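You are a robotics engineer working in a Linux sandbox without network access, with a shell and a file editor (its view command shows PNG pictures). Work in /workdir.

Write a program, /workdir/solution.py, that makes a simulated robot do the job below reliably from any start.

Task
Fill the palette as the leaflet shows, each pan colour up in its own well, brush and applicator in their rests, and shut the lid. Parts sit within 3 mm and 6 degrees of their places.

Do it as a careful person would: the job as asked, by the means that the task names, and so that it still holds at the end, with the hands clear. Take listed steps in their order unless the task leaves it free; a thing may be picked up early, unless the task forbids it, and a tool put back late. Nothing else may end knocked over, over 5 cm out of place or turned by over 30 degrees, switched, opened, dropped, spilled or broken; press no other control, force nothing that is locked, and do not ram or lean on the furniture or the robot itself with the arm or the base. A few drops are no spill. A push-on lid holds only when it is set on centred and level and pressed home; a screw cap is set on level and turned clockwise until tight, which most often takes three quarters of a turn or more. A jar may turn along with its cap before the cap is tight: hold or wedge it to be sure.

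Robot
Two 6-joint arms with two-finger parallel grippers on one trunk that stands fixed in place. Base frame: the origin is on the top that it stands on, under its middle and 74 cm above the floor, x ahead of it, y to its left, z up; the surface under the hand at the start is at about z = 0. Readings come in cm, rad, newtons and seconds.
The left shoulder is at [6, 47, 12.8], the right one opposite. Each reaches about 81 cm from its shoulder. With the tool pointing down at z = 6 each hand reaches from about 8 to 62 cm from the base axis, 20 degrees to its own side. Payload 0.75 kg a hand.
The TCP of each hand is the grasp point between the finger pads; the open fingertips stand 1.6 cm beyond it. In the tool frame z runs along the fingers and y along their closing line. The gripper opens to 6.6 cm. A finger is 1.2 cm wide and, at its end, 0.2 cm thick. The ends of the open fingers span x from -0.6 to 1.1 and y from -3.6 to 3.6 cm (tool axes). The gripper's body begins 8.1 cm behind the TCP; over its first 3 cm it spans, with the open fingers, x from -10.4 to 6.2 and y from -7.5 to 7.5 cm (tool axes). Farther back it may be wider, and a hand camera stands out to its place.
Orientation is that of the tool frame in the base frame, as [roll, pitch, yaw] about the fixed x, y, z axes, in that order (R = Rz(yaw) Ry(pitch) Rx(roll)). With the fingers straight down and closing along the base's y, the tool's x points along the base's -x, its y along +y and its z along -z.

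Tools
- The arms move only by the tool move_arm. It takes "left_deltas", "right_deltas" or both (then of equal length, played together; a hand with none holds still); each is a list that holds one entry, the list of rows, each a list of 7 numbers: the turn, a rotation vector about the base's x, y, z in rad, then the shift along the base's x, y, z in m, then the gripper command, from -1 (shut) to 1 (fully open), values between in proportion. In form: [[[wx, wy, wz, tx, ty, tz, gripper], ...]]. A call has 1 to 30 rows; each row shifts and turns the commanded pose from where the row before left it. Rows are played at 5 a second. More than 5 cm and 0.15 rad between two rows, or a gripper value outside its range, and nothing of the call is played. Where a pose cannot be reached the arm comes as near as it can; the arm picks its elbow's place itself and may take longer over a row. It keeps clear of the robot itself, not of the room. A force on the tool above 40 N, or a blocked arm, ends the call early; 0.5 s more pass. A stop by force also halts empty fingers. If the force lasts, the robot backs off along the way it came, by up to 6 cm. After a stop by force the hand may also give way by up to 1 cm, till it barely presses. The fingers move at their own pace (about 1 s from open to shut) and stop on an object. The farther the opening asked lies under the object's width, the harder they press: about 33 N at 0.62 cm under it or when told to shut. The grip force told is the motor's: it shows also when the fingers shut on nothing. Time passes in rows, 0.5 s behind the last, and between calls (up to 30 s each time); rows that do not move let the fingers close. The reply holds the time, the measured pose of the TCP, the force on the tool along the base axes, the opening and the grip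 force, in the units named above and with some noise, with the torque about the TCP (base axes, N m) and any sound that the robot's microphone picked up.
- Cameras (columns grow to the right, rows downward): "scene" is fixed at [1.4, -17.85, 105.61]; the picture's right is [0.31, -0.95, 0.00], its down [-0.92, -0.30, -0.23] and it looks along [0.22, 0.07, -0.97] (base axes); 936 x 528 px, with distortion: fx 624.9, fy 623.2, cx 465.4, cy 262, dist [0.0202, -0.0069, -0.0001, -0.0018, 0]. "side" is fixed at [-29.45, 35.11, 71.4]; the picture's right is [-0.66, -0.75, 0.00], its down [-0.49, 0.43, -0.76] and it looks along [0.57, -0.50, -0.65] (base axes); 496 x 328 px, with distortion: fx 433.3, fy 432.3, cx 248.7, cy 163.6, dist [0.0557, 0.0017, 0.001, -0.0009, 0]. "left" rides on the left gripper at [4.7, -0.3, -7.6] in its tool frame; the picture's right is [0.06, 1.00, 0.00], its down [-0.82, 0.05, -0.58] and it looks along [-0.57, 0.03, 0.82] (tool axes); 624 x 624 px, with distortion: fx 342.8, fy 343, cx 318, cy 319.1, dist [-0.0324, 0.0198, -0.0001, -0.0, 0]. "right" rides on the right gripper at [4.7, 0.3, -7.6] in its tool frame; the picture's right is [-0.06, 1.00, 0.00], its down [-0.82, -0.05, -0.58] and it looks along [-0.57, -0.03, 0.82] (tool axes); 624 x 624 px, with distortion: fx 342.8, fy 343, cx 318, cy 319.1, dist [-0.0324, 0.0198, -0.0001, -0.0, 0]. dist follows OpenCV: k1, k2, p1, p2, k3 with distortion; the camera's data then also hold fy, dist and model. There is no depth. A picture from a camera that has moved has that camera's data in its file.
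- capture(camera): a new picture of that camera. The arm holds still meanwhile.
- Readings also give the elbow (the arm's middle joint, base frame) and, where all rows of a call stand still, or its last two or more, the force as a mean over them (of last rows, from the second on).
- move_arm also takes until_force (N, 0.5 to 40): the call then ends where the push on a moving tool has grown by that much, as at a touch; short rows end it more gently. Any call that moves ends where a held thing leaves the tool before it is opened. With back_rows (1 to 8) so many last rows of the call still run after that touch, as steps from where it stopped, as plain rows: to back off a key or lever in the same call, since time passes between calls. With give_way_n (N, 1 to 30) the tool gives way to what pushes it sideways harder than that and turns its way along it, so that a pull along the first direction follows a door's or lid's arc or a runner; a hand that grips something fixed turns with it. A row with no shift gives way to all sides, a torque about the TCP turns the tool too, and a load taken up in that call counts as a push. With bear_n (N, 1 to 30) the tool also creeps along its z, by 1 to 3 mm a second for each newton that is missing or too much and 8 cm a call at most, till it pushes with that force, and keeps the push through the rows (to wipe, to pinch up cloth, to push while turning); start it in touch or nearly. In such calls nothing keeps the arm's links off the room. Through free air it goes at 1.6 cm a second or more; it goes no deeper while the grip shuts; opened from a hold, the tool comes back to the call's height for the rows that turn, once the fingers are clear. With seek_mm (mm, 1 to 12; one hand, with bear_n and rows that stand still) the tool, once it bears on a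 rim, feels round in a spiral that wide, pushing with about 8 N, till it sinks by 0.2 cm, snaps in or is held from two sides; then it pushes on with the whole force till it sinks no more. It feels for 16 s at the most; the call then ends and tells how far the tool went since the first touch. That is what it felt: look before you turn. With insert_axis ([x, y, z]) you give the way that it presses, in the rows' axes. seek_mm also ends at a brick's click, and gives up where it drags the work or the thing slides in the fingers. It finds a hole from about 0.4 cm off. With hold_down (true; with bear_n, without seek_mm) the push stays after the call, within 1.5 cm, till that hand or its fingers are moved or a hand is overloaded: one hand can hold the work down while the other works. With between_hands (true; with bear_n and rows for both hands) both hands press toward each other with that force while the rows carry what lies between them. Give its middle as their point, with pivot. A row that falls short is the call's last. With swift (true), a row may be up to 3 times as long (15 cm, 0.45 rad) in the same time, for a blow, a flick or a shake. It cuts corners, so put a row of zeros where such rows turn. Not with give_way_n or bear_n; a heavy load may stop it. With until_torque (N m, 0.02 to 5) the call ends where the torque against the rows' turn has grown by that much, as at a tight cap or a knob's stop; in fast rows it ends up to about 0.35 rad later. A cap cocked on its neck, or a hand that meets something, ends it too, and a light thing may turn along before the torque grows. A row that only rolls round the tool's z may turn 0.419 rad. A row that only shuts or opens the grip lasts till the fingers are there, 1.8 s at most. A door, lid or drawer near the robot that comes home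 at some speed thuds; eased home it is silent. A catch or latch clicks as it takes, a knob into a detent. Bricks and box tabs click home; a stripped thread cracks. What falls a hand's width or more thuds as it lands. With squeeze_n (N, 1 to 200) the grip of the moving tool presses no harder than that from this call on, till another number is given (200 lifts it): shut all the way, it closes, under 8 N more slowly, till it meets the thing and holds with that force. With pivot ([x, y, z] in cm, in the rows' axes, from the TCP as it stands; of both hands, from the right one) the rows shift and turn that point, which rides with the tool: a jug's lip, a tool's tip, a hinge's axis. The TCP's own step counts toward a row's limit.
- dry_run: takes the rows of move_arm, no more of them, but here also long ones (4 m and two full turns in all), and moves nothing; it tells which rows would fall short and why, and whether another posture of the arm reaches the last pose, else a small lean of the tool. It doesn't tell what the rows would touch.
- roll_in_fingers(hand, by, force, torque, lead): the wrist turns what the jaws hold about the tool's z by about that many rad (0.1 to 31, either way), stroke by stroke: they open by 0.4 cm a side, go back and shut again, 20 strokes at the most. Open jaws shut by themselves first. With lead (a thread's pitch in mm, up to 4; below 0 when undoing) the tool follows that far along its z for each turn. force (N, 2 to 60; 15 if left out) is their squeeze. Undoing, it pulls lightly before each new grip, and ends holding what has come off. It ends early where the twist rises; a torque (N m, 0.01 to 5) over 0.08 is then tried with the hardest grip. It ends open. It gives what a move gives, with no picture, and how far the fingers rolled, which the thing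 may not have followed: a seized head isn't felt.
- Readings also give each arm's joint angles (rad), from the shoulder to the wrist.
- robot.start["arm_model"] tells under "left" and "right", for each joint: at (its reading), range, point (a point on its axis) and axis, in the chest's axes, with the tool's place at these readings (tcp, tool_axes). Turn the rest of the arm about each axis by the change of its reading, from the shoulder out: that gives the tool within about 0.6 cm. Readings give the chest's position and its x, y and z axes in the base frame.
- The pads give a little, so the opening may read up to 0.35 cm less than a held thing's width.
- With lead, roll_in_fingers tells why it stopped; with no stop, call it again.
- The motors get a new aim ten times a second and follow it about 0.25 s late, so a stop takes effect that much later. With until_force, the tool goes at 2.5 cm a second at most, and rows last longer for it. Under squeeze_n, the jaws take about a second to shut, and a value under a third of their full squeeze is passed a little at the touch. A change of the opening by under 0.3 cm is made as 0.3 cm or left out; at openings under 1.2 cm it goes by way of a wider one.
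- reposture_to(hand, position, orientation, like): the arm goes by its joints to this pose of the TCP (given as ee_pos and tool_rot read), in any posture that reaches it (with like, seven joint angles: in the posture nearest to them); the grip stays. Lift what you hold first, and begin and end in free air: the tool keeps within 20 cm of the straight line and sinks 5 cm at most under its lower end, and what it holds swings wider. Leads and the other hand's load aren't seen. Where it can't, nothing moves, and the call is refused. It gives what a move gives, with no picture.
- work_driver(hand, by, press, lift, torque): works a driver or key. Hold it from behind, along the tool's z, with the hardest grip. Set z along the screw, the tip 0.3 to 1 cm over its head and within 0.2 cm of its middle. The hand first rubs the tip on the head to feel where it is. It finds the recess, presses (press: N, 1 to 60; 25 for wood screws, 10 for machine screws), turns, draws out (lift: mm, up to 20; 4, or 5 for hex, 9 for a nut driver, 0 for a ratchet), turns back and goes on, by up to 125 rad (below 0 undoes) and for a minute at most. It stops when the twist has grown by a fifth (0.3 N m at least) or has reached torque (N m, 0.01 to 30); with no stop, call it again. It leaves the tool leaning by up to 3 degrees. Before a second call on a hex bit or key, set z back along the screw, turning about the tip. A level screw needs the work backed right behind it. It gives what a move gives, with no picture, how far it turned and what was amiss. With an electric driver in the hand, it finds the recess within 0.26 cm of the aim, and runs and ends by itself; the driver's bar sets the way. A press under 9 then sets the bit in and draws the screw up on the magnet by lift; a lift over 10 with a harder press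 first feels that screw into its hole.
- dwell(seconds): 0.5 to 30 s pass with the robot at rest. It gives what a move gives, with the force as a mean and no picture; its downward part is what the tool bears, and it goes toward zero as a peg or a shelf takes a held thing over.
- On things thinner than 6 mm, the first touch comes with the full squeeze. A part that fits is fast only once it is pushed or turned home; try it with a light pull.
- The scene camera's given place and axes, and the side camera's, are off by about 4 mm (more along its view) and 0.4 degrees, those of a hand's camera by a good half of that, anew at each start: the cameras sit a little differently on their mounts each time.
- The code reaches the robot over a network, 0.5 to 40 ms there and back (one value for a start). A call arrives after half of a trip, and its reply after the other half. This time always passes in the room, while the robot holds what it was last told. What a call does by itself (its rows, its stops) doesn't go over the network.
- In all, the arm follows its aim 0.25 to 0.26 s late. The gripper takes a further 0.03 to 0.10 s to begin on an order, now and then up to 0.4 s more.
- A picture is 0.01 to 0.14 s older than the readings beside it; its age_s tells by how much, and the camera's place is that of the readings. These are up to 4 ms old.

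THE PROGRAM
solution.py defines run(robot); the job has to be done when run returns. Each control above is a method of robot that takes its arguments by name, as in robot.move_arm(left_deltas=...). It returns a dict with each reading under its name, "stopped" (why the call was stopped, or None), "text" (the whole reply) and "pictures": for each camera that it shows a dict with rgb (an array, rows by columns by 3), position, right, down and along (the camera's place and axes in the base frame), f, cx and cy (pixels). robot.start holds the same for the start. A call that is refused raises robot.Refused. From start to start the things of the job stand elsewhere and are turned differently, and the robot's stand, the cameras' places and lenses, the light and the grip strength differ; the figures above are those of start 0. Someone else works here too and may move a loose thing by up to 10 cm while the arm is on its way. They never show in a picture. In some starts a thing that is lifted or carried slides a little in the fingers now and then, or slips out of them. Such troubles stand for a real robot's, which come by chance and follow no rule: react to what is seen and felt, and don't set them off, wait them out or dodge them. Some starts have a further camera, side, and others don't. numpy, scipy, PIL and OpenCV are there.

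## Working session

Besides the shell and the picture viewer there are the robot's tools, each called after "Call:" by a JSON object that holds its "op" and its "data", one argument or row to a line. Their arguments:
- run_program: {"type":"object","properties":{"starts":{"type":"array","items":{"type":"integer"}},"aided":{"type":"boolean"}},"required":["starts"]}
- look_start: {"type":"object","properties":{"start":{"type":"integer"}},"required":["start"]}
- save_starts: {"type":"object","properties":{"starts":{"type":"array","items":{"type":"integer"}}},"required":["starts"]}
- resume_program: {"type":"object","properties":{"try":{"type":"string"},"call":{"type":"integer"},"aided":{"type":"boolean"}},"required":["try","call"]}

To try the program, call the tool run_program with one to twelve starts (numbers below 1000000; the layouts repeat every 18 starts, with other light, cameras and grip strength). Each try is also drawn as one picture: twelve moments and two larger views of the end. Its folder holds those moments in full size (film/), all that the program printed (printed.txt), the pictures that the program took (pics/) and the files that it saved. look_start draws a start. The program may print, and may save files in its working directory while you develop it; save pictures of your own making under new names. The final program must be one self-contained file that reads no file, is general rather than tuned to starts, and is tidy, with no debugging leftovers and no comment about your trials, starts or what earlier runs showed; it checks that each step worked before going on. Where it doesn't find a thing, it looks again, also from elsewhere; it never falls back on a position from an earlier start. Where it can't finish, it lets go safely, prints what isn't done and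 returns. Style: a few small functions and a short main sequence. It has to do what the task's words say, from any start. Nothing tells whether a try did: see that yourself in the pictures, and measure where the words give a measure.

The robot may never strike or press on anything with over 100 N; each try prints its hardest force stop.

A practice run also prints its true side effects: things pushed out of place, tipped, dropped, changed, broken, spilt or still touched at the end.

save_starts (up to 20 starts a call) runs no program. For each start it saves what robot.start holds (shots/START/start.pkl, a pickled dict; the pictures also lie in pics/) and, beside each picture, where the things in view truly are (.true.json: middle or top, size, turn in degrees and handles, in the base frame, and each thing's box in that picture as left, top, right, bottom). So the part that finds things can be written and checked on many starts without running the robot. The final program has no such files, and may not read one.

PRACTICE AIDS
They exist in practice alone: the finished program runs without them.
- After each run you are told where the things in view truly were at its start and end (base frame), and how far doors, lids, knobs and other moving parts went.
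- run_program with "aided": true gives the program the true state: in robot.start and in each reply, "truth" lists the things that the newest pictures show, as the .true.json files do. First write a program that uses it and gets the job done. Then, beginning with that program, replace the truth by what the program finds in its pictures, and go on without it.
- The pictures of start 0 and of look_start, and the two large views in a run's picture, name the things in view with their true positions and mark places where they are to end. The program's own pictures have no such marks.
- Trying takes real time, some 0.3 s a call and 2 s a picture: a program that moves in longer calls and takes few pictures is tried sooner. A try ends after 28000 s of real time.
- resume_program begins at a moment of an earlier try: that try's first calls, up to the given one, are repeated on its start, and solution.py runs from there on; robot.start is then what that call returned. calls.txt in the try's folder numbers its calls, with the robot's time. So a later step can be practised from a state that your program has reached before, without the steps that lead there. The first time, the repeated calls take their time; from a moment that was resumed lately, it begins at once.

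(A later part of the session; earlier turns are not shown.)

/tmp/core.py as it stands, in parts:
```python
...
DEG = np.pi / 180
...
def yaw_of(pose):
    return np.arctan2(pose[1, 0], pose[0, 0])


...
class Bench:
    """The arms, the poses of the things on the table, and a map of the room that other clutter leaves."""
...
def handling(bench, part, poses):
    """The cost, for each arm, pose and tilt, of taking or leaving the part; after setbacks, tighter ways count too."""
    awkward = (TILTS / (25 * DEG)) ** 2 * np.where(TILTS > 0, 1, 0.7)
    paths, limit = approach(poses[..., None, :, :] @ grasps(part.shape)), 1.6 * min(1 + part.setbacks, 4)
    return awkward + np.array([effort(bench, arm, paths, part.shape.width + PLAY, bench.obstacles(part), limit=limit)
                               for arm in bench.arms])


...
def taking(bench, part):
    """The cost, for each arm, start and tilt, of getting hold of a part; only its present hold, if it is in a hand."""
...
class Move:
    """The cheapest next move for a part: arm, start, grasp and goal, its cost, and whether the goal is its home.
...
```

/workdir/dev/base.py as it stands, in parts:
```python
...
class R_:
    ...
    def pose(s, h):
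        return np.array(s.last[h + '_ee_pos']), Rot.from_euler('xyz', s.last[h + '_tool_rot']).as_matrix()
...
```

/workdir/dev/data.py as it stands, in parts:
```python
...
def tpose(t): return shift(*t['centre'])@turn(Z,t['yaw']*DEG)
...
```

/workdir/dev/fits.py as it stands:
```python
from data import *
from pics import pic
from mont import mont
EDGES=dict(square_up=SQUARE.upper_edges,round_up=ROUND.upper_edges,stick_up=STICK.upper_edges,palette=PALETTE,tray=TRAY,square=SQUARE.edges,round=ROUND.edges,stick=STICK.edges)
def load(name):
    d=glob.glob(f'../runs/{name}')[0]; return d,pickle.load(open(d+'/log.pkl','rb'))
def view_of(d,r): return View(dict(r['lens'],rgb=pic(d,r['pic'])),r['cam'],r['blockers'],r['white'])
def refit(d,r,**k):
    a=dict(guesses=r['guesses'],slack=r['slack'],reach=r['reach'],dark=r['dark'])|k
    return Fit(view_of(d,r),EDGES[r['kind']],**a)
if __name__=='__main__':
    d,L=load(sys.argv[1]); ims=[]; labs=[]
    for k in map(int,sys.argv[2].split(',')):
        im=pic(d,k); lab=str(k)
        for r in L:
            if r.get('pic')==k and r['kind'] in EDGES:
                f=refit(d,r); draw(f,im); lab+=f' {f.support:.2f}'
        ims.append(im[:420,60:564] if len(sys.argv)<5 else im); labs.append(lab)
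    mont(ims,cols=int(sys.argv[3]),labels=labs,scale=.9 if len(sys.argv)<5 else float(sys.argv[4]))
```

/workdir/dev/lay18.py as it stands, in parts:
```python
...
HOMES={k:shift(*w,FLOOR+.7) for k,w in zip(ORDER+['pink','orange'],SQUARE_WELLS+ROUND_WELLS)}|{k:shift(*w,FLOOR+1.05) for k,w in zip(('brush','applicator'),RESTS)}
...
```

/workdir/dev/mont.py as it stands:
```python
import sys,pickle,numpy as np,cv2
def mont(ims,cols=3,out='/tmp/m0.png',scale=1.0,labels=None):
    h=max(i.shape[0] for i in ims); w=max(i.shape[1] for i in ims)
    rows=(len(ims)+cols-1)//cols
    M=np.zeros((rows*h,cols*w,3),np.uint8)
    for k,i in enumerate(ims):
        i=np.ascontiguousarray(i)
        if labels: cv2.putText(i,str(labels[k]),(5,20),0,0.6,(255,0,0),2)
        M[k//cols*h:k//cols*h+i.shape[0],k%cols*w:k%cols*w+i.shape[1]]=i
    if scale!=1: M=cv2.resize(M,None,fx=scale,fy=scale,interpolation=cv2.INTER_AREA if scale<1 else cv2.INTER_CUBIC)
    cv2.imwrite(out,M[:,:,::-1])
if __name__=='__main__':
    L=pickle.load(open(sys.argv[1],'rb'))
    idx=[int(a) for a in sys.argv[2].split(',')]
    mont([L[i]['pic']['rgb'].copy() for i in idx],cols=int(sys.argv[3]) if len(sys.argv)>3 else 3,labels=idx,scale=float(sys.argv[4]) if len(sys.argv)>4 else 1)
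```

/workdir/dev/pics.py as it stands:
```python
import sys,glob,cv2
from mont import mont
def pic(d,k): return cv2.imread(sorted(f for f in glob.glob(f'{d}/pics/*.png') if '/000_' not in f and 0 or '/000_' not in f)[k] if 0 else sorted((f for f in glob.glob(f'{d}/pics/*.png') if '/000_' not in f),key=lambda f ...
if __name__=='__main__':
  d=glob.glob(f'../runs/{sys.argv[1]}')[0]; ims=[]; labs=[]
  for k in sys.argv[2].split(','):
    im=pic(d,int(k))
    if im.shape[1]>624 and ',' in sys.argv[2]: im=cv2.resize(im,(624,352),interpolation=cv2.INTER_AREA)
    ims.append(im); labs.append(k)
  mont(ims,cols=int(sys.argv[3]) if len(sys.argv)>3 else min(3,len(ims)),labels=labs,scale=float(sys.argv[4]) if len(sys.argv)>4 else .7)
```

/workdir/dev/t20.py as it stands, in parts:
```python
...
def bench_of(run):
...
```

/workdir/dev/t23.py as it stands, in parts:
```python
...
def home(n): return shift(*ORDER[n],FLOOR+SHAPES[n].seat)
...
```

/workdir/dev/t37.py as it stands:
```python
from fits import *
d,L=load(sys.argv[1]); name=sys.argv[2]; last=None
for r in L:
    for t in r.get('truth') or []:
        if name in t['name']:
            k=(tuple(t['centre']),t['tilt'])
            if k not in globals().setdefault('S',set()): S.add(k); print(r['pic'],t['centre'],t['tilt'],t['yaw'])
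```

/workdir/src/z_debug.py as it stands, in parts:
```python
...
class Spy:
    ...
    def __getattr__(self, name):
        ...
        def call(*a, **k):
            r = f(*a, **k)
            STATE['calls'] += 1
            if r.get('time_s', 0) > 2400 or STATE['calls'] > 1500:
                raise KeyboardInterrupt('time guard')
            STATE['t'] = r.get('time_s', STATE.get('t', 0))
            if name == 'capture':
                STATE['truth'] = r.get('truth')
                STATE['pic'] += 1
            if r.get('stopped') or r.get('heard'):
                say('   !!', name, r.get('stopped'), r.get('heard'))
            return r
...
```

Call:
{"op": "run_program", "data": {
  "starts": [58,59,60,61,62,63,64,65],
  "aided": true
}}

```text
start 58: the program ran to its end; ended at 899 s after 446 calls; force stops 0; side effects: none; picture: runs/030_start58/film.png
truly, at the start (base frame, cm): cream colour palette middle [35.1, -15.4, 1.2], turned -97.0 degrees; square colour pan middle [44.2, -42.4, 1.1], turned 82.0 degrees; square colour pan middle [31.1, 9.8, 1.1], turned -90.0 degrees; square colour pan middle [42.4, -35.2, 1.1], turned 95.0 degrees; square colour pan middle [31.2, 22.2, 1.1], turned -90.0 degrees; square colour pan middle [40.1, 9.8, 1.1], turned -90.0 degrees; square colour pan middle [36.2, -38.8, 1.1], turned 38.0 degrees; square colour pan middle [30.7, -37.6, 1.1], turned -90.0 degrees; square colour pan middle [40.2, 22.2, 1.1], turned -90.0 degrees; square colour pan middle [31.2, 16.0, 1.1], turned -90.0 degrees; square colour pan middle [39.7, -49.9, 1.1], turned -90.0 degrees; round blusher pan middle [30.7, -50.0, 1.1], turned -90.0 degrees; round blusher pan middle [40.2, 16.0, 1.1], turned -90.0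 degrees; lip brush middle [23.7, -43.8, 1.4], turned -90.0 degrees; sponge applicator middle [24.2, 16.0, 1.4], turned -90.0 degrees; left pan tray middle [33.7, 16.0, 0.9], turned -90.0 degrees
truly, at the end (base frame, cm): cream colour palette middle [34.0, -15.0, 1.2], turned -100.0 degrees; square colour pan middle [40.4, -3.8, 1.7], turned 80.0 degrees; square colour pan middle [39.6, -8.4, 1.7], turned 171.0 degrees; square colour pan middle [38.8, -12.9, 1.7], turned -9.0 degrees; square colour pan middle [38.1, -17.5, 1.7], turned 80.0 degrees; square colour pan middle [37.3, -22.1, 1.7], turned 170.0 degrees; square colour pan middle [35.6, -3.0, 1.7], turned -9.0 degrees; square colour pan middle [34.9, -7.6, 1.7], turned -100.0 degrees; square colour pan middle [34.1, -12.1, 1.7], turned 80.0 degrees; square colour pan middle [33.4, -16.7, 1.7], turned 170.0 degrees; square colour pan middle [32.6, -21.2, 1.7], turned 80.0 degrees; round blusher pan middle [36.6, -27.3, 1.7], turned 34.0 degrees; round blusher pan middle [31.3, -26.4, 1.7], turned -98.0 degrees; lip brush middle [30.2, -7.1, 2.0], turned -100.0 degrees; sponge applicator middle [27.9, -20.9, 2.0], turned 80.0 degrees; folded pyjama top middle [32.5, 42.2, 3.1], turned -90.0 degrees
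truly, parts that move: palette lid turns from 0 (shut) to 120 (open) degrees: 118.4 at the start, -0 to 120 on the way, -0 at the end
the palette was not seen
the palette was not seen
the palette was not seen
the palette was not seen
the palette was not seen
the palette was not seen
the palette was not seen
the palette was not seen
the palette was not seen
the palette was not seen
the palette was not seen
the palette was not seen
the palette was not seen
the palette was not seen
the palette was not seen
the palette was not seen
the palette was not seen
the palette was not seen
the palette was not seen
the palette was not seen
the palette was not seen
the palette was not seen
the palette was not seen
the palette was not seen
the palette was not seen
the palette was not seen
the palette was not seen
the palette was not seen
the palette was not seen
the palette was not seen
Not done: shutting the lid

start 59: the program ran to its end; ended at 810 s after 426 calls; force stops 0; side effects: none; picture: runs/030_start59/film.png
truly, at the start (base frame, cm): cream colour palette middle [27.4, -18.5, 1.2], turned 168.0 degrees; square colour pan middle [31.4, -41.0, 1.1], turned -177.0 degrees; square colour pan middle [31.6, 8.0, 1.1], turned -87.0 degrees; square colour pan middle [45.2, -32.1, 0.7], turned -99.0 degrees; square colour pan middle [30.9, 20.4, 1.1], turned -87.0 degrees; square colour pan middle [40.6, 8.5, 1.1], turned -87.0 degrees; square colour pan middle [42.3, -41.5, 1.1], turned -117.0 degrees; square colour pan middle [36.3, -38.5, 1.1], turned -27.0 degrees; square colour pan middle [39.9, 20.9, 1.1], turned -87.0 degrees; square colour pan middle [31.3, 14.2, 1.1], turned -87.0 degrees; square colour pan middle [41.3, -51.5, 1.1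], turned -91.0 degrees; round blusher pan middle [32.3, -51.3, 1.1], turned -91.0 degrees; round blusher pan middle [40.3, 14.7, 1.1], turned -87.0 degrees; lip brush middle [25.4, -45.1, 1.4], turned -91.0 degrees; sponge applicator middle [24.3, 13.8, 1.4], turned -87.0 degrees; folded pyjama top middle [32.5, 42.2, 3.1], turned -90.0 degrees
truly, at the end (base frame, cm): cream colour palette middle [26.8, -18.9, 1.2], turned 167.0 degrees; square colour pan middle [37.6, -25.9, 1.7], turned -13.0 degrees; square colour pan middle [33.1, -24.9, 1.7], turned 77.0 degrees; square colour pan middle [28.6, -23.9, 1.7], turned -13.0 degrees; square colour pan middle [24.1, -22.9, 1.7], turned -103.0 degrees; square colour pan middle [19.6, -21.9, 1.7], turned 167.0 degrees; square colour pan middle [38.6, -21.2, 1.7], turned 77.0 degrees; square colour pan middle [34.1, -20.2, 1.7], turned 77.0 degrees; square colour pan middle [29.6, -19.2, 1.7], turned 77.0 degrees; square colour pan middle [25.2, -18.2, 1.7], turned 167.0 degrees; square colour pan middle [20.7, -17.2, 1.7], turned -103.0 degrees; round blusher pan middle [14.4, -20.8, 1.7], turned -10.0 degrees; round blusher pan middle [15.6, -15.7, 1.7], turned 158.0 degrees; lip brush middle [34.9, -15.5, 2.0], turned 167.0 degrees; sponge applicator middle [21.0, -12.6, 2.0], turned 167.0 degrees; folded pyjama top middle [32.5, 42.2, 3.1], turned -90.0 degrees
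truly, parts that move: palette lid turns from 0 (shut) to 120 (open) degrees: 118.7 at the start, -0 to 120 on the way, -0 at the end
the green was no longer where it had been

start 60: the program ran to its end; ended at 2406 s after 937 calls; force stops 0; side effects: none; picture: runs/030_start60/film.png
truly, at the start (base frame, cm): cream colour palette middle [25.4, -10.9, 1.2], turned -2.0 degrees; square colour pan middle [28.7, -44.3, 1.1], turned 60.0 degrees; square colour pan middle [31.0, 8.3, 1.1], turned -90.0 degrees; square colour pan middle [40.2, -38.9, 1.1], turned -93.0 degrees; square colour pan middle [31.0, 20.7, 1.1], turned -90.0 degrees; square colour pan middle [40.0, 8.3, 1.1], turned -90.0 degrees; square colour pan middle [20.5, -28.7, 0.7], turned 71.0 degrees; square colour pan middle [39.0, -44.8, 1.1], turned 33.0 degrees; square colour pan middle [40.0, 20.7, 1.1], turned -90.0 degrees; square colour pan middle [31.0, 14.5, 1.1], turned -90.0 degrees; square colour pan middle [39.6, -51.3, 1.1], turned -93.0 degrees; round blusher pan middle [30.6, -50.9, 1.1], turned -93.0 degrees; round blusher pan middle [40.0, 14.5, 1.1], turned -90.0 degrees; lip brush middle [24.0, -44.3, 1.4], turned -93.0 degrees; sponge applicator middle [24.1, 14.5, 1.4], turned -90.0 degrees; palette lid middle [25.9, 1.4, 7.7], turned to 118.7 degrees (shut 0.0, open 120.0)
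truly, at the end (base frame, cm): cream colour palette middle [25.2, -10.0, 1.2], turned -4.0 degrees; square colour pan middle [13.6, -4.7, 1.7], turned -94.0 degrees; square colour pan middle [18.2, -5.1, 1.7], turned -94.0 degrees; square colour pan middle [22.8, -5.4, 1.7], turned 86.0 degrees; square colour pan middle [27.3, -5.7, 1.7], turned -4.0 degrees; square colour pan middle [31.9, -6.0, 1.7], turned 86.0 degrees; square colour pan middle [13.2, -9.5, 1.7], turned -4.0 degrees; square colour pan middle [17.8, -9.9, 1.7], turned 86.0 degrees; square colour pan middle [22.4, -10.2, 1.7], turned 86.0 degrees; square colour pan middle [26.9, -10.5, 1.7], turned -95.0 degrees; square colour pan middle [31.6, -10.8, 1.7], turned 86.0 degrees; round blusher pan middle [37.2, -6.3, 1.7], turned 134.0 degrees; round blusher pan middle [36.9, -11.6, 1.7], turned -106.0 degrees; lip brush middle [18.0, -14.5, 2.0], turned 176.0 degrees; sponge applicator middle [6.2, 29.3, 0.5], turned 89.0 degrees; folded shorts middle [34.0, -74.8, 2.4], turned 0.0 degrees
truly, parts that move: palette lid turns from 0 (shut) to 120 (open) degrees: 118.7 at the start, 118.7 to 120 on the way, 120 at the end
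no way was found to take the applicator to its place
no way was found to take the applicator to its place
the fingers missed the applicator
the applicator was no longer where it had been
no way was found to take the applicator to its place
no way was found to take the applicator to its place
no way was found to take the applicator to its place
no way was found to take the applicator to its place
no way was found to take the applicator to its place
no way was found to take the applicator to its place
the applicator was no longer where it had been
the applicator was not found
no way was found to take the applicator to its place
no way was found to take the applicator to its place
no way was found to take the applicator to its place
no way was found to take the applicator to its place
no way was found to take the applicator to its place
no way was found to take the applicator to its place
no way was found to take the applicator to its place
no way was found to take the applicator to its place
no way was found to take the applicator to its place
no way was found to take the applicator to its place
no way was found to take the applicator to its place
no way was found to take the applicator to its place
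no way was found to take the applicator to its place
no way was found to take the applicator to its place
the applicator was no longer where it had been
the applicator was not found
no way was found to take the applicator to its place
^^^^^^^^^^^^^^^^^^^^^^^^^^^^^^^^^^^^^^^^^^^^^^^^^
  File "solution.py", line 154, in play
    self.note(self.robot.move_arm(**{self.side + '_deltas': [rows[first:first + 30]]}, **options))
              ~~~~~~~~~~~~~~~~~~~^^^^^^^^^^^^^^^^^^^^^^^^^^^^^^^^^^^^^^^^^^^^^^^^^^^^^^^^^^^^^^^^
  File "solution.py", line 1589, in call
    raise KeyboardInterrupt('time guard')
KeyboardInterrupt: time guard

start 61: the program ran to its end; ended at 786 s after 428 calls; force stops 0; side effects: none; picture: runs/030_start61/film.png
truly, at the start (base frame, cm): cream colour palette middle [31.4, -17.8, 1.2], turned 1.0 degrees; square colour pan middle [33.6, -44.1, 1.1], turned 24.0 degrees; square colour pan middle [29.4, 7.9, 1.1], turned -90.0 degrees; square colour pan middle [38.2, -37.8, 1.1], turned -35.0 degrees; square colour pan middle [29.4, 20.3, 1.1], turned -90.0 degrees; square colour pan middle [38.4, 8.0, 1.1], turned -90.0 degrees; square colour pan middle [44.6, -37.6, 1.1], turned 90.0 degrees; square colour pan middle [29.3, -37.6, 1.1], turned 10.0 degrees; square colour pan middle [38.4, 20.4, 1.1], turned -90.0 degrees; square colour pan middle [29.4, 14.1, 1.1], turned -90.0 degrees; square colour pan middle [40.0, -50.7, 1.1], turned -90.0 degrees; round blusher pan middle [31.0, -50.7, 1.1], turned -90.0 degrees; round blusher pan middle [38.4, 14.2, 1.1], turned -90.0 degrees; lip brush middle [24.1, -44.5, 1.4], turned -90.0 degrees; sponge applicator middle [22.5, 14.1, 1.4], turned -90.0 degrees; palette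 lid middle [31.1, -5.6, 7.7], turned to 118.7 degrees (shut 0.0, open 120.0)
truly, at the end (base frame, cm): cream colour palette middle [30.8, -18.0, 1.2], turned 2.0 degrees; square colour pan middle [18.7, -13.9, 1.7], turned -178.0 degrees; square colour pan middle [23.3, -13.8, 1.7], turned 2.0 degrees; square colour pan middle [27.9, -13.6, 1.7], turned 92.0 degrees; square colour pan middle [32.5, -13.5, 1.7], turned 2.0 degrees; square colour pan middle [37.1, -13.3, 1.7], turned -178.0 degrees; square colour pan middle [18.9, -18.7, 1.7], turned -178.0 degrees; square colour pan middle [23.5, -18.5, 1.7], turned -178.0 degrees; square colour pan middle [28.1, -18.4, 1.7], turned 2.0 degrees; square colour pan middle [32.7, -18.3, 1.7], turned -88.0 degrees; square colour pan middle [37.3, -18.1, 1.7], turned 92.0 degrees; round blusher pan middle [42.4, -13.0, 1.7], turned 106.0 degrees; round blusher pan middle [42.6, -18.3, 1.7], turned 77.0 degrees; lip brush middle [24.0, -23.2, 2.1], turned -178.0 degrees; sponge applicator middle [37.8, -22.7, 2.0], turned -178.0 degrees; folded pyjama top middle [32.5, 42.2, 3.1], turned -90.0 degrees
truly, parts that move: palette lid turns from 0 (shut) to 120 (open) degrees: 118.7 at the start, -0 to 120 on the way, -0 at the end

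start 62: the program ran to its end; ended at 864 s after 480 calls; force stops 0; side effects: none; picture: runs/030_start62/film.png
truly, at the start (base frame, cm): cream colour palette middle [29.6, -14.3, 1.2], turned 7.0 degrees; square colour pan middle [35.5, -37.7, 1.1], turned 87.0 degrees; square colour pan middle [30.4, 10.0, 1.1], turned -89.0 degrees; square colour pan middle [43.7, -39.2, 1.1], turned -115.0 degrees; square colour pan middle [30.2, 22.4, 1.1], turned -89.0 degrees; square colour pan middle [39.4, 10.1, 1.1], turned -89.0 degrees; square colour pan middle [36.8, -45.2, 1.1], turned -18.0 degrees; square colour pan middle [31.0, -38.3, 1.1], turned -90.0 degrees; square colour pan middle [39.2, 22.5, 1.1], turned -89.0 degrees; square colour pan middle [30.3, 16.2, 1.1], turned -89.0 degrees; square colour pan middle [40.0, -50.7, 1.1], turned -90.0 degrees; round blusher pan middle [31.0, -50.7, 1.1], turned -90.0 degrees; round blusher pan middle [39.3, 16.3, 1.1], turned -89.0 degrees; lip brush middle [24.1, -44.5, 1.4], turned -90.0 degrees; sponge applicator middle [23.3, 16.1, 1.4], turned -89.0 degrees; palette lid middle [28.1, -2.2, 7.7], turned to 118.7 degrees (shut 0.0, open 120.0)
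truly, at the end (base frame, cm): cream colour palette middle [29.0, -14.7, 1.2], turned 7.0 degrees; square colour pan middle [16.5, -11.7, 1.7], turned -173.0 degrees; square colour pan middle [21.1, -11.2, 1.7], turned -173.0 degrees; square colour pan middle [25.7, -10.6, 1.7], turned 7.0 degrees; square colour pan middle [30.2, -10.1, 1.7], turned -173.0 degrees; square colour pan middle [34.8, -9.5, 1.7], turned -173.0 degrees; square colour pan middle [17.1, -16.5, 1.7], turned -83.0 degrees; square colour pan middle [21.7, -16.0, 1.7], turned 97.0 degrees; square colour pan middle [26.2, -15.3, 1.7], turned 97.0 degrees; square colour pan middle [30.8, -14.8, 1.7], turned 7.0 degrees; square colour pan middle [35.4, -14.2, 1.7], turned -173.0 degrees; round blusher pan middle [40.0, -8.8, 1.7], turned 127.0 degrees; round blusher pan middle [40.6, -14.0, 1.7], turned 152.0 degrees; lip brush middle [22.6, -20.5, 2.1], turned -173.0 degrees; sponge applicator middle [36.5, -18.9, 2.0], turned -173.0 degrees; folded pyjama top middle [32.5, 42.2, 3.1], turned -90.0 degrees
truly, parts that move: palette lid turns from 0 (shut) to 120 (open) degrees: 118.7 at the start, -0 to 120 on the way, -0 at the end
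the orange does not sit in its place

start 63: the program ran to its end; ended at 680 s after 384 calls; force stops 0; side effects: none; picture: runs/030_start63/film.png
truly, at the start (base frame, cm): cream colour palette middle [36.2, -15.4, 1.2], turned 91.0 degrees; square colour pan middle [29.9, -44.6, 1.1], turned -173.0 degrees; square colour pan middle [30.4, 8.6, 1.1], turned -90.0 degrees; square colour pan middle [42.5, -38.0, 1.1], turned -38.0 degrees; square colour pan middle [30.4, 21.0, 1.1], turned -90.0 degrees; square colour pan middle [39.4, 8.6, 1.1], turned -90.0 degrees; square colour pan middle [40.1, -44.9, 1.1], turned -91.0 degrees; square colour pan middle [28.8, -38.5, 1.1], turned -56.0 degrees; square colour pan middle [39.4, 21.0, 1.1], turned -90.0 degrees; square colour pan middle [30.4, 14.8, 1.1], turned -90.0 degrees; square colour pan middle [40.0, -51.1, 1.1], turned -91.0 degrees; round blusher pan middle [31.0, -51.0, 1.1], turned -91.0 degrees; round blusher pan middle [39.4, 14.8, 1.1], turned -90.0 degrees; lip brush middle [24.2, -44.8, 1.4], turned -91.0 degrees; sponge applicator middle [23.5, 14.8, 1.4], turned -90.0 degrees; palette lid middle [23.9, -15.6, 7.7], turned to 118.7 degrees (shut 0.0, open 120.0)
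truly, at the end (base frame, cm): cream colour palette middle [36.1, -15.4, 1.2], turned 90.0 degrees; square colour pan middle [31.6, -27.4, 1.7], turned -180.0 degrees; square colour pan middle [31.6, -22.8, 1.7], turned 0.0 degrees; square colour pan middle [31.6, -18.2, 1.7], turned 90.0 degrees; square colour pan middle [31.6, -13.6, 1.7], turned 0.0 degrees; square colour pan middle [31.6, -9.0, 1.7], turned 0.0 degrees; square colour pan middle [36.4, -27.3, 1.7], turned -90.0 degrees; square colour pan middle [36.4, -22.7, 1.7], turned 0.0 degrees; square colour pan middle [36.4, -18.1, 1.7], turned 0.0 degrees; square colour pan middle [36.3, -13.5, 1.7], turned 0.0 degrees; square colour pan middle [36.4, -8.9, 1.7], turned 0.0 degrees; round blusher pan middle [31.4, -3.7, 1.7], turned -170.0 degrees; round blusher pan middle [36.7, -3.6, 1.7], turned 171.0 degrees; lip brush middle [41.1, -22.3, 2.0], turned 90.0 degrees; sponge applicator middle [41.1, -8.5, 2.0], turned -90.0 degrees; folded pyjama top middle [32.5, 42.2, 3.1], turned -90.0 degrees
truly, parts that move: palette lid turns from 0 (shut) to 120 (open) degrees: 118.7 at the start, -0 to 120 on the way, -0 at the end

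start 64: the program ran to its end; ended at 884 s after 454 calls; force stops 0; side effects: none; picture: runs/030_start64/film.png
truly, at the start (base frame, cm): cream colour palette middle [31.7, -14.0, 1.2], turned -88.0 degrees; square colour pan middle [30.1, -36.6, 1.1], turned -165.0 degrees; square colour pan middle [30.1, 8.5, 1.1], turned -89.0 degrees; square colour pan middle [40.3, -42.5, 1.1], turned -132.0 degrees; square colour pan middle [29.8, 20.8, 1.1], turned -89.0 degrees; square colour pan middle [39.1, 8.6, 1.1], turned -89.0 degrees; square colour pan middle [20.6, -29.9, 0.7], turned 176.0 degrees; square colour pan middle [38.9, -36.9, 1.1], turned 48.0 degrees; square colour pan middle [38.8, 21.0, 1.1], turned -89.0 degrees; square colour pan middle [29.9, 14.7, 1.1], turned -89.0 degrees; square colour pan middle [40.0, -50.7, 1.1], turned -90.0 degrees; round blusher pan middle [31.0, -50.7, 1.1], turned -90.0 degrees; round blusher pan middle [38.9, 14.8, 1.1], turned -89.0 degrees; lip brush middle [24.1, -44.5, 1.4], turned -90.0 degrees; sponge applicator middle [23.0, 14.5, 1.4], turned -89.0 degrees; palette lid middle [43.9, -13.5, 7.7], turned to 118.4 degrees (shut 0.0, open 120.0)
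truly, at the end (base frame, cm): cream colour palette middle [30.7, -14.5, 1.2], turned -88.0 degrees; square colour pan middle [34.7, -2.2, 1.7], turned -88.0 degrees; square colour pan middle [34.9, -6.9, 1.7], turned -177.0 degrees; square colour pan middle [35.1, -11.4, 1.7], turned -88.0 degrees; square colour pan middle [35.3, -16.1, 1.7], turned -178.0 degrees; square colour pan middle [35.5, -20.7, 1.7], turned 3.0 degrees; square colour pan middle [29.9, -2.5, 1.7], turned -87.0 degrees; square colour pan middle [30.1, -7.1, 1.7], turned 3.0 degrees; square colour pan middle [30.3, -11.6, 1.7], turned -178.0 degrees; square colour pan middle [30.5, -16.2, 1.7], turned -178.0 degrees; square colour pan middle [30.7, -20.9, 1.7], turned 2.0 degrees; round blusher pan middle [35.8, -25.9, 1.7], turned 30.0 degrees; round blusher pan middle [30.5, -26.2, 1.7], turned -98.0 degrees; lip brush middle [25.4, -7.6, 2.0], turned -87.0 degrees; sponge applicator middle [26.1, -21.7, 2.0], turned 92.0 degrees; folded pyjama top middle [32.5, 42.2, 3.1], turned -90.0 degrees
truly, parts that move: palette lid turns from 0 (shut) to 120 (open) degrees: 118.4 at the start, -0 to 120 on the way, -0 at the end
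the brown does not sit in its place

start 65: the program ran to its end; ended at 770 s after 368 calls; force stops 0; side effects: none; picture: runs/030_start65/film.png
truly, at the start (base frame, cm): cream colour palette middle [25.7, -7.0, 1.2], turned 168.0 degrees; square colour pan middle [34.0, -34.1, 1.1], turned -15.0 degrees; square colour pan middle [31.5, 14.3, 1.1], turned -88.0 degrees; square colour pan middle [41.9, -23.9, 0.7], turned 163.0 degrees; square colour pan middle [31.0, 26.7, 1.1], turned -88.0 degrees; square colour pan middle [40.4, 14.7, 1.1], turned -88.0 degrees; square colour pan middle [44.0, -33.0, 1.1], turned 133.0 degrees; square colour pan middle [28.4, -32.4, 1.1], turned 47.0 degrees; square colour pan middle [40.0, 27.1, 1.1], turned -88.0 degrees; square colour pan middle [31.2, 20.5, 1.1], turned -88.0 degrees; square colour pan middle [40.0, -45.7, 1.1], turned -90.0 degrees; round blusher pan middle [31.0, -45.7, 1.1], turned -90.0 degrees; round blusher pan middle [40.2, 20.9, 1.1], turned -88.0 degrees; lip brush middle [24.1, -39.5, 1.4], turned -90.0 degrees; sponge applicator middle [24.3, 20.2, 1.4], turned -88.0 degrees; palette lid middle [23.1, -19.0, 7.7], turned to 118.7 degrees (shut 0.0, open 120.0)
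truly, at the end (base frame, cm): cream colour palette middle [26.0, -7.4, 1.2], turned 168.0 degrees; square colour pan middle [36.8, -14.2, 1.7], turned 168.0 degrees; square colour pan middle [32.3, -13.3, 1.7], turned 78.0 degrees; square colour pan middle [8.5, -20.0, 0.7], turned 120.0 degrees; square colour pan middle [23.3, -11.5, 1.7], turned -12.0 degrees; square colour pan middle [18.8, -10.6, 1.7], turned 169.0 degrees; square colour pan middle [37.7, -9.5, 1.7], turned -102.0 degrees; square colour pan middle [33.3, -8.6, 1.7], turned -102.0 degrees; square colour pan middle [28.8, -7.7, 1.7], turned 78.0 degrees; square colour pan middle [24.3, -6.8, 1.7], turned -12.0 degrees; square colour pan middle [19.7, -5.9, 1.7], turned -102.0 degrees; round blusher pan middle [13.6, -9.6, 1.7], turned -164.0 degrees; round blusher pan middle [14.6, -4.4, 1.7], turned 113.0 degrees; lip brush middle [34.0, -4.0, 2.0], turned 168.0 degrees; sponge applicator middle [20.3, -1.1, 2.0], turned -12.0 degrees; folded pyjama top middle [32.5, 47.2, 3.1], turned -90.0 degrees
truly, parts that move: palette lid turns from 0 (shut) to 120 (open) degrees: 118.7 at the start, 98.8 to 120 on the way, 98.8 at the end
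no free way was found for the right arm
no free way was found for the right arm
no free way was found for the right arm
no free way was found for the right arm
no free way was found for the right arm
no free way was found for the right arm
no free way was found for the right arm
no free way was found for the right arm
no free way was found for the right arm
no free way was found for the right arm
no free way was found for the right arm
no free way was found for the right arm
no free way was found for the right arm
no free way was found for the right arm
no free way was found for the right arm
no free way was found for the right arm
no free way was found for the right arm
no free way was found for the right arm
no free way was found for the right arm
no free way was found for the right arm
no free way was found for the right arm
no free way was found for the right arm
no free way was found for the right arm
no free way was found for the right arm
no free way was found for the right arm
no free way was found for the right arm
no free way was found for the right arm
no free way was found for the right arm
no free way was found for the right arm
no free way was found for the right arm
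Not done: placing the brown, shutting the lid
```

```bash
cd /workdir; cat /tmp/t20.txt | cut -c1-200 | tail -20; tail -12 runs/030_start58/note.txt | cut -c1-150; grep -n -m3 -B12 "SETBACK" runs/030_start65/note.txt | cut -c1-170 | head -50
```

```text
027_start38  miss:8:cream | scene {}
027_start52  | scene {'purple': [17, 15]}
027_start53  | scene {}
027_start54  | scene {}
027_start55  | scene {'purple': [7, 10]}
027_start56  miss:8:cream | scene {}
027_start57  miss:9:cream | scene {'cream': [51, 1, 58, 11], 'gold': [11], 'blue': []}
025_start37  | scene {}
025_start39  miss:9:applicator | scene {'cream': [50, 1, 60, 58], 'gold': [10], 'blue': [], 'orange': []}
025_start40  | scene {}
025_start41  miss:12:cream | scene {'cream': [9, 20, 16, 47], 'black': [], 'purple': [14], 'applicator': [9, 0, 10]}
025_start42  | scene {}
025_start45  | scene {}
025_start46  miss:10:cream | scene {}
025_start47  | scene {}
025_start51  | scene {}
[317   6   0]
p118   814s    survey SETBACK the palette was not seen
p119   814s    survey SETBACK the palette was not seen
p120   814s    survey SETBACK the palette was not seen
p121   814s    survey SETBACK the palette was not seen
p122   814s    survey SETBACK the palette was not seen
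p123   814s    survey SETBACK the palette was not seen
p124   814s    survey SETBACK the palette was not seen
p125   814s    survey SETBACK the palette was not seen
p126   814s    survey SETBACK the palette was not seen
p127   814s    survey SETBACK the palette was not seen
p128   814s    survey SETBACK the palette was not seen
p128   814s end real 1161s
177-p74   561s    palette sup 0.88/66 [ 0.08 -0.01  0.2   0.13 -0.1  -0.5 ] mine [-0.22 -0.04  1.09] true [-0.12 -0.29  1.35] tilt 12 yaw 0
178-p74   568s       circled [ 0.07 -0.06 -0.12] F [-2.1, 5.7, 0.2]
179-p74   569s       stirred [ 0.07 -0.06 -0.12] F [0.7, -1.6, -0.3]
180-p75   573s    palette sup 0.89/108 [-0.02  0.01 -0.18 -0.06  0.09  0.52]
181-p75   573s    SEAT applicator sup 0.80/87 True mine [-0.09 -0.04 -0.04] true [-0.06 -0.08 -0.05] tilt 9 yaw 0 h -0.12
182-p75   589s       reach err [-0.04  0.02  0.06] F [-3.7, -5.5, -2.1]
183-p75   591s lid pushed 97 15.205257719235998
184-p75   591s MOVE brown right up tilt -30 cost 6.4 home 0.0s
185-p76   597s    sight sup 1.00/44 [-0.47 -0.08  0.04] tilt 0
186-p77   599s    sight sup 1.00/36 [-0.46 -0.14  0.11] tilt 0
187-p77   602s       reach err [-0.06 -0.09 -0.1 ] F [1.8, 0.2, 2.2]
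188-p77   602s       crept [-0.12] F [0.7, 0.1, 3.4] shortfall [-3.04 -0.12  0.31  1.73  0.26 -2.89]
189:p77   606s    travel SETBACK no free way was found for the right arm
190:p77   606s    put SETBACK no free way was found for the right arm
191-p78   610s survey palette [25.54 -7.66] 168 lid 97
192-p78   610s MOVE brown right up tilt -30 cost 4.1 home 0.0s
193:p78   610s    travel SETBACK no free way was found for the right arm
```

```bash
cd /workdir; grep -E "MOVE applicator|SETBACK|!!|sight|survey" runs/030_start60/note.txt | sed -n '/MOVE applicator/,$p' | cut -c1-150 | head -40; dev/pd t37.py 030_start60 applicator | head -20; grep -n "lid pushed" -A3 runs/030_start58/note.txt | cut -c1-120
```

```text
p83   644s MOVE applicator left up tilt -40 cost inf home 1.3s
p84   650s survey palette [24.96 -9.48] -2 lid 119
p87   676s MOVE applicator left up tilt -40 cost inf home 1.4s
p88   683s survey palette [24.96 -9.48] -2 lid 119
p89   692s MOVE applicator left up tilt 0 cost 21.6 [12.   22.    0.45] 1.4s
p90   700s    sight sup 0.90/81 [-0.39 -0.46 -0.12] tilt 9
p91   702s    sight sup 0.83/90 [-0.53 -0.24  0.01] tilt 9
p92   723s MOVE applicator right up tilt 30 cost 15.5 home 1.4s
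p93   734s    sight sup 0.59/64 [-0.71 -0.41  0.09] tilt 9
p94   736s    sight sup 0.64/58 [-0.72 -0.33 -0.06] tilt 9
p94   744s    pick SETBACK the fingers missed the applicator
p95   751s survey palette [24.96 -9.48] -2 lid 119
p97   765s MOVE applicator left up tilt 10 cost 20.1 [12.   22.    0.45] 2.3s
p98   771s    sight sup 0.63/73 [-0.45 -0.11  0.01] tilt 9
p99   773s    sight sup 0.70/79 [-0.48 -0.3  -0.04] tilt 9
p100   789s MOVE applicator right up tilt 30 cost 15.5 home 1.6s
p101   800s    sight sup 0.58/62 [-0.73 -0.35  0.03] tilt 9
p102   802s    sight_part SETBACK the applicator was no longer where it had been
p102   802s    pick SETBACK the applicator was no longer where it had been
p103   810s survey palette [24.96 -9.48] -2 lid 119
p104   819s MOVE applicator left up tilt -40 cost inf home 1.6s
p105   826s survey palette [24.96 -9.48] -2 lid 119
p106   835s MOVE applicator left up tilt -40 cost inf home 1.3s
p107   842s survey palette [24.96 -9.48] -2 lid 119
p115   898s MOVE applicator left up tilt -40 cost inf home 0.0s
p116   903s survey palette [24.96 -9.48] -2 lid 119
p120   927s MOVE applicator left up tilt -40 cost inf home 1.2s
p121   933s survey palette [24.96 -9.48] -2 lid 119
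p129   988s MOVE applicator left up tilt -40 cost inf home 1.3s
p130   993s survey palette [24.96 -9.48] -2 lid 119
p138  1048s MOVE applicator left up tilt -40 cost inf home 0.0s
p139  1053s survey palette [24.96 -9.48] -2 lid 119
p151  1137s MOVE applicator right up tilt -10 cost 11.9 home 0.0s
p152  1144s    sight_part SETBACK the applicator was no longer where it had been
p152  1144s    pick SETBACK the applicator was no longer where it had been
p153  1152s survey palette [24.96 -9.48] -2 lid 119
p180  1352s    search SETBACK the applicator was not found
p181  1355s survey palette [24.96 -9.48] -2 lid 119
p183  1377s MOVE applicator left up tilt -40 cost inf home 1.5s
p184  1384s survey palette [24.96 -9.48] -2 lid 119
1 [24.1, 14.5, 1.4] 9 -90.0
92 [12.7, 22.4, 7.9] 8 89.0
93 [12.5, 22.7, 0.4] 9 88.0
100 [12.6, 23.3, 8.1] 11 88.0
101 [12.4, 22.6, 0.4] 9 88.0
102 [6.2, 29.3, 0.5] 130 89.0
232:p97   808s lid pushed 0 3.3188911730100736
233-p98   814s    survey SETBACK the palette was not seen
234-p99   814s    survey SETBACK the palette was not seen
235-p100   814s    survey SETBACK the palette was not seen
```

```bash
cd /workdir; sed -i 's/> 2400 or/> 1500 or/' src/z_debug.py; cat dev/lay18.py | head -30; cat > /tmp/a.py <<'EOF'
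from fits import *
ims=[pic('../runs/030_start58',98)[60:460,250:850],pic('../runs/030_start60',103)[100:528,100:700],pic('../runs/030_start65',78)[60:460,250:850],pic('../runs/030_start65',77)[:420,:600],pic('../runs/030_start60',101)[:420,:600],pic('../runs/030_start60',104)[:420,:600]]
mont(ims,cols=3)
EOF
dev/pd /tmp/a.py
```

```text
from data import *
import json
def truth18(i):
    log=[dict(truth=json.load(open(f))['things']) for f in glob.glob(f'../shots/{i}/pics/*.true.json')]
    S=surveys()
    if i+18 in S: log+=pickle.load(open(S[i+18],'rb'))[0]
    lay=layout(log)
    extra={5:[(31.4,-41,1.1,-177),(31.6,8,1.1,-87),(45.2,-32.1,.7,-99),(30.9,20.4,1.1,-87),(40.6,8.5,1.1,-87),(42.3,-41.5,1.1,-117),(36.3,-38.5,1.1,-27),(39.9,20.9,1.1,-87),(31.3,14.2,1.1,-87),(41.3,-51.5,1.1,-91)]}
    if i in extra: lay.update({k:dict(centre=e[:3],yaw=e[3]) for k,e in zip(SQ,extra[i])})
    return lay
ORDER='cream gold brown green blue black purple red teal grey'.split()
HOMES={k:shift(*w,FLOOR+.7) for k,w in zip(ORDER+['pink','orange'],SQUARE_WELLS+ROUND_WELLS)}|{k:shift(*w,FLOOR+1.05) for k,w in zip(('brush','applicator'),RESTS)}
class Rb: start=pickle.load(open('../shots/0/start.pkl','rb'))
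def bench18(i):
    lay=truth18(i); b=Bench(Rb); b.palette=tpose(lay['palette'])@shift(0,0,-1.2)
    for p in b.parts: p.pose=tpose(lay[p.name]); p.home=HOMES[p.name]
    b.cradles=[p.pose for p in b.parts[-2:]]
    b.trays=[c@shift(0,9.45,-1.4)@turn(Z,np.pi/2) for c in b.cradles]
    y=lay['brush']['centre'][1]+44.5
    b.leaflet=shift(56.8,-14.5+y,16.3)@turn(Z,-np.pi/2)@turn(X,62*DEG)
    P=map_points(0)[...,:2]-[0,y]
    b.room=np.maximum(0,np.minimum.reduce([norm(P-[55,18],axis=-1)-8,norm(P-[56,-48],axis=-1)-9.5,beyond(P-[32,42],(12,11)),beyond(P-[30,-72],(16,12)),beyond(P-[60,-14.5],(11,21))]))
    return b
if __name__=='__main__':
  import time, core
  for i in map(int,sys.argv[1:]):
    b=bench18(i); o=[f'{i}:']; t=time.time()
    def fake(bench,a): o.append(f'LID{np.degrees(a):.0f}'); bench.lid_angle=a
    core.push_lid=fake
    for k in range(30):
```

View /tmp/m0.png

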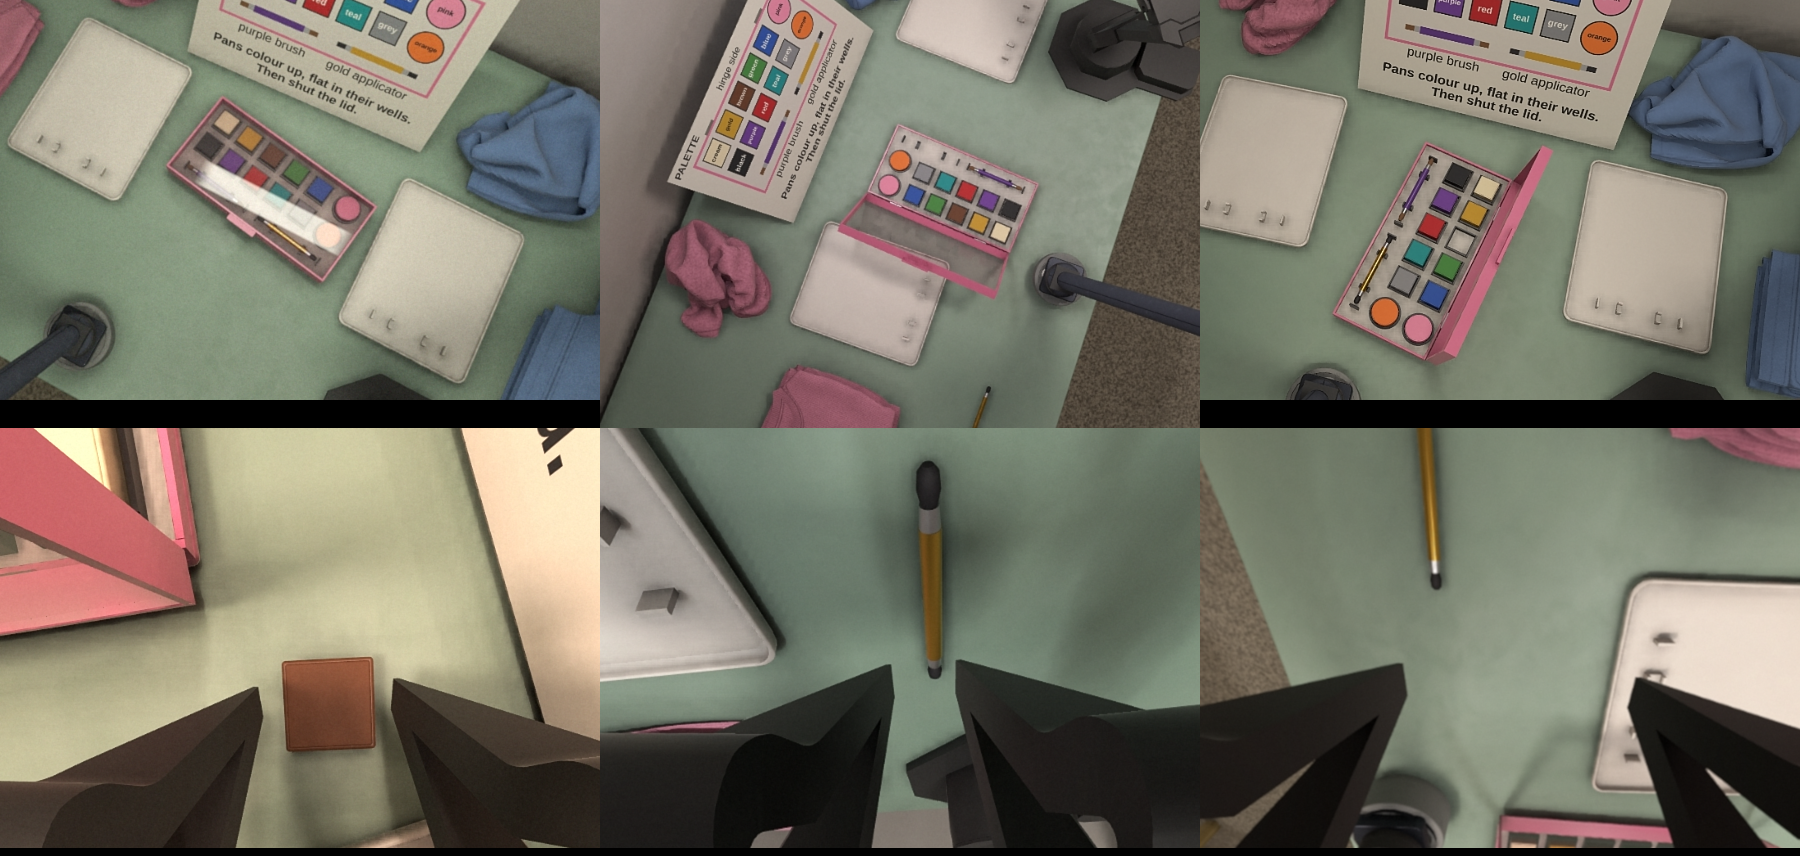

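```bash
cd /workdir; cat > dev/state.py <<'EOF'
from lay18 import *
from fits import *
import t20, core
def state(run,k):
    "a full bench as of picture k"
    d,L,bn,rs,T=t20.bench_of(run); b=Bench(Rb)
    b.palette=[r['palette'] for r in L if r.get('pic',1e9)<=k and 'palette' in r][-1]; b.leaflet,b.scene,b.trays,b.room=bn.leaflet,bn.scene,bn.trays,bn.room
    for p in b.parts: p.home=HOMES[p.name]; p.pose=b.palette@p.home; p.seated=True
    b.cradles=[tpose(T[n]) for n in ('brush','applicator') if n in T]
    return d,L,b,T
EOF
cat > /tmp/a.py <<'EOF'
from state import *
d,L,b,T=state('030_start60',83); p=b.parts[-1]; p.seated=False
r=[r for r in L if r['kind']=='stick' and r.get('pic',999)<=83 and r['support']>.7 and r['pose'][1,3]>0][-1]; p.pose=r['pose']; b.cradles=[p.pose]; print(p.pose[:3,3],b.palette[:3,3],yaw_of(b.palette)/DEG)
for sb in (0,1,2):
  p.setbacks=sb
  for a in (119,107,97,87):
    b.lid_angle=a*DEG
    tk=taking(b,p); gv=handling(b,p,b.palette@p.home@p.shape.turns); m=Move(b,p)
    print(sb,a,'take',tk.min(1)[0].round(1),tk.min(1)[1].round(1),'give',gv.min(1)[0].round(1),gv.min(1)[1].round(1),'move',round(m.cost,1))
EOF
dev/pd /tmp/a.py; grep -E "lid pushed|MOVE" runs/030_start60/note.txt | head -20 | cut -c1-100
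```

```text
[23.76 14.66  1.45] [24.96 -9.48  0.05] -1.8658710563003449
0 119 take [inf 3.8 1.4 1.1 2.3 inf 3.3 2.6 4.1 7.6] [inf inf inf inf inf inf inf inf inf inf] give [inf inf inf inf inf inf inf inf inf inf] [3.4 1.9 1.2 0.8 0.7 0.9 1.4 2.3 3.8 7.1] move inf
0 107 take [inf 3.8 1.4 0.7 0.7 1.7 1.7 2.3 4.1 7.6] [inf inf inf inf inf inf inf inf inf inf] give [inf inf inf inf inf inf inf inf inf inf] [3.4 1.9 1.2 0.8 0.7 0.9 1.4 2.3 3.8 7.1] move 11.2
0 97 take [inf 3.8 1.4 0.7 0.6 0.8 1.2 2.3 4.1 7.6] [inf inf inf inf inf inf 2.9 inf inf inf] give [inf inf inf inf inf inf inf inf inf inf] [3.4 1.9 1.2 0.8 0.7 0.9 1.4 2.3 3.8 7.1] move 4.3
0 87 take [inf 3.8 1.4 0.7 0.6 0.6 1.2 2.3 4.1 7.6] [inf inf inf inf inf inf 2.8 inf inf inf] give [inf inf inf inf inf inf inf inf inf inf] [3.4 1.9 1.2 1.  0.9 1.1 1.4 2.3 3.8 7.1] move 4.3
1 119 take [inf 3.8 1.4 1.1 2.3 inf 3.3 2.6 4.1 7.6] [inf inf inf inf inf inf inf inf inf inf] give [inf inf inf inf inf inf inf inf inf inf] [3.4 1.9 1.2 0.8 0.7 0.9 1.4 2.3 3.8 7.1] move inf
1 107 take [inf 3.8 1.4 0.7 0.7 1.7 1.7 2.3 4.1 7.6] [inf inf inf inf inf inf inf inf inf inf] give [inf inf inf inf inf inf inf inf inf inf] [3.4 1.9 1.2 0.8 0.7 0.9 1.4 2.3 3.8 7.1] move 11.2
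1 97 take [inf 3.8 1.4 0.7 0.6 0.8 1.2 2.3 4.1 7.6] [inf inf inf inf inf inf 2.9 inf inf inf] give [inf inf inf inf inf inf inf inf inf inf] [3.4 1.9 1.2 0.8 0.7 0.9 1.4 2.3 3.8 7.1] move 4.3
1 87 take [inf 3.8 1.4 0.7 0.6 0.6 1.2 2.3 4.1 7.6] [inf inf inf inf inf inf 2.8 inf inf inf] give [inf inf inf inf inf inf inf inf inf inf] [3.4 1.9 1.2 1.  0.9 1.1 1.4 2.3 3.8 7.1] move 4.3
2 119 take [inf 3.8 1.4 1.1 2.3 inf 3.3 2.6 4.1 7.6] [inf inf inf inf inf inf inf inf inf inf] give [inf inf inf inf inf inf inf inf inf inf] [3.4 1.9 1.2 0.8 0.7 0.9 1.4 2.3 3.8 7.1] move 22.5
2 107 take [inf 3.8 1.4 0.7 0.7 1.7 1.7 2.3 4.1 7.6] [inf inf inf inf inf inf inf inf inf inf] give [inf inf inf inf inf inf inf inf inf inf] [3.4 1.9 1.2 0.8 0.7 0.9 1.4 2.3 3.8 7.1] move 11.2
2 97 take [inf 3.8 1.4 0.7 0.6 0.8 1.2 2.3 4.1 7.6] [inf inf inf inf inf inf 2.9 inf inf inf] give [inf inf inf inf inf inf inf inf inf inf] [3.4 1.9 1.2 0.8 0.7 0.9 1.4 2.3 3.8 7.1] move 4.3
2 87 take [inf 3.8 1.4 0.7 0.6 0.6 1.2 2.3 4.1 7.6] [ inf  inf  inf  inf  inf  inf  2.8 13.1  inf  inf] give [inf inf inf inf inf inf inf inf inf inf] [3.4 1.9 1.2 1.  0.9 1.1 1.4 2.3 3.8 7.1] move 4.3
p11    94s MOVE cream right up tilt -20 cost 3.2 home 0.2s
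p16   128s MOVE brown right up tilt -10 cost 1.5 home 0.0s
p21   165s MOVE green left up tilt 0 cost 3.2 home 0.0s
p26   205s MOVE gold left up tilt -30 cost 10.1 [14.  18.   0.7] 2.2s
p29   241s MOVE gold left up tilt 0 cost 2.3 home 0.0s
p34   277s MOVE blue left up tilt 40 cost 14.1 [ 18.  -22.    0.7] 2.3s
p37   305s MOVE blue right up tilt -10 cost 1.5 home 0.1s
p42   346s MOVE black right up tilt 0 cost 1.2 home 0.0s
p47   378s MOVE purple right up tilt 0 cost 1.6 home 0.0s
p52   409s MOVE red left up tilt 10 cost 2.4 home 0.0s
p57   451s MOVE teal left up tilt 20 cost 5.0 home 0.1s
p62   485s MOVE grey right up tilt 0 cost 1.4 home 0.0s
p67   523s MOVE pink right up tilt -10 cost 1.7 home 0.1s
p72   557s MOVE orange left up tilt 20 cost 4.3 home 0.1s
p78   606s MOVE brush right up tilt 0 cost 1.8 home 0.0s
p83   644s MOVE applicator left up tilt -40 cost inf home 1.3s
p87   676s MOVE applicator left up tilt -40 cost inf home 1.4s
p89   692s MOVE applicator left up tilt 0 cost 21.6 [12.   22.    0.45] 1.4s
p92   723s MOVE applicator right up tilt 30 cost 15.5 home 1.4s
p97   765s MOVE applicator left up tilt 10 cost 20.1 [12.   22.    0.45] 2.3s
```

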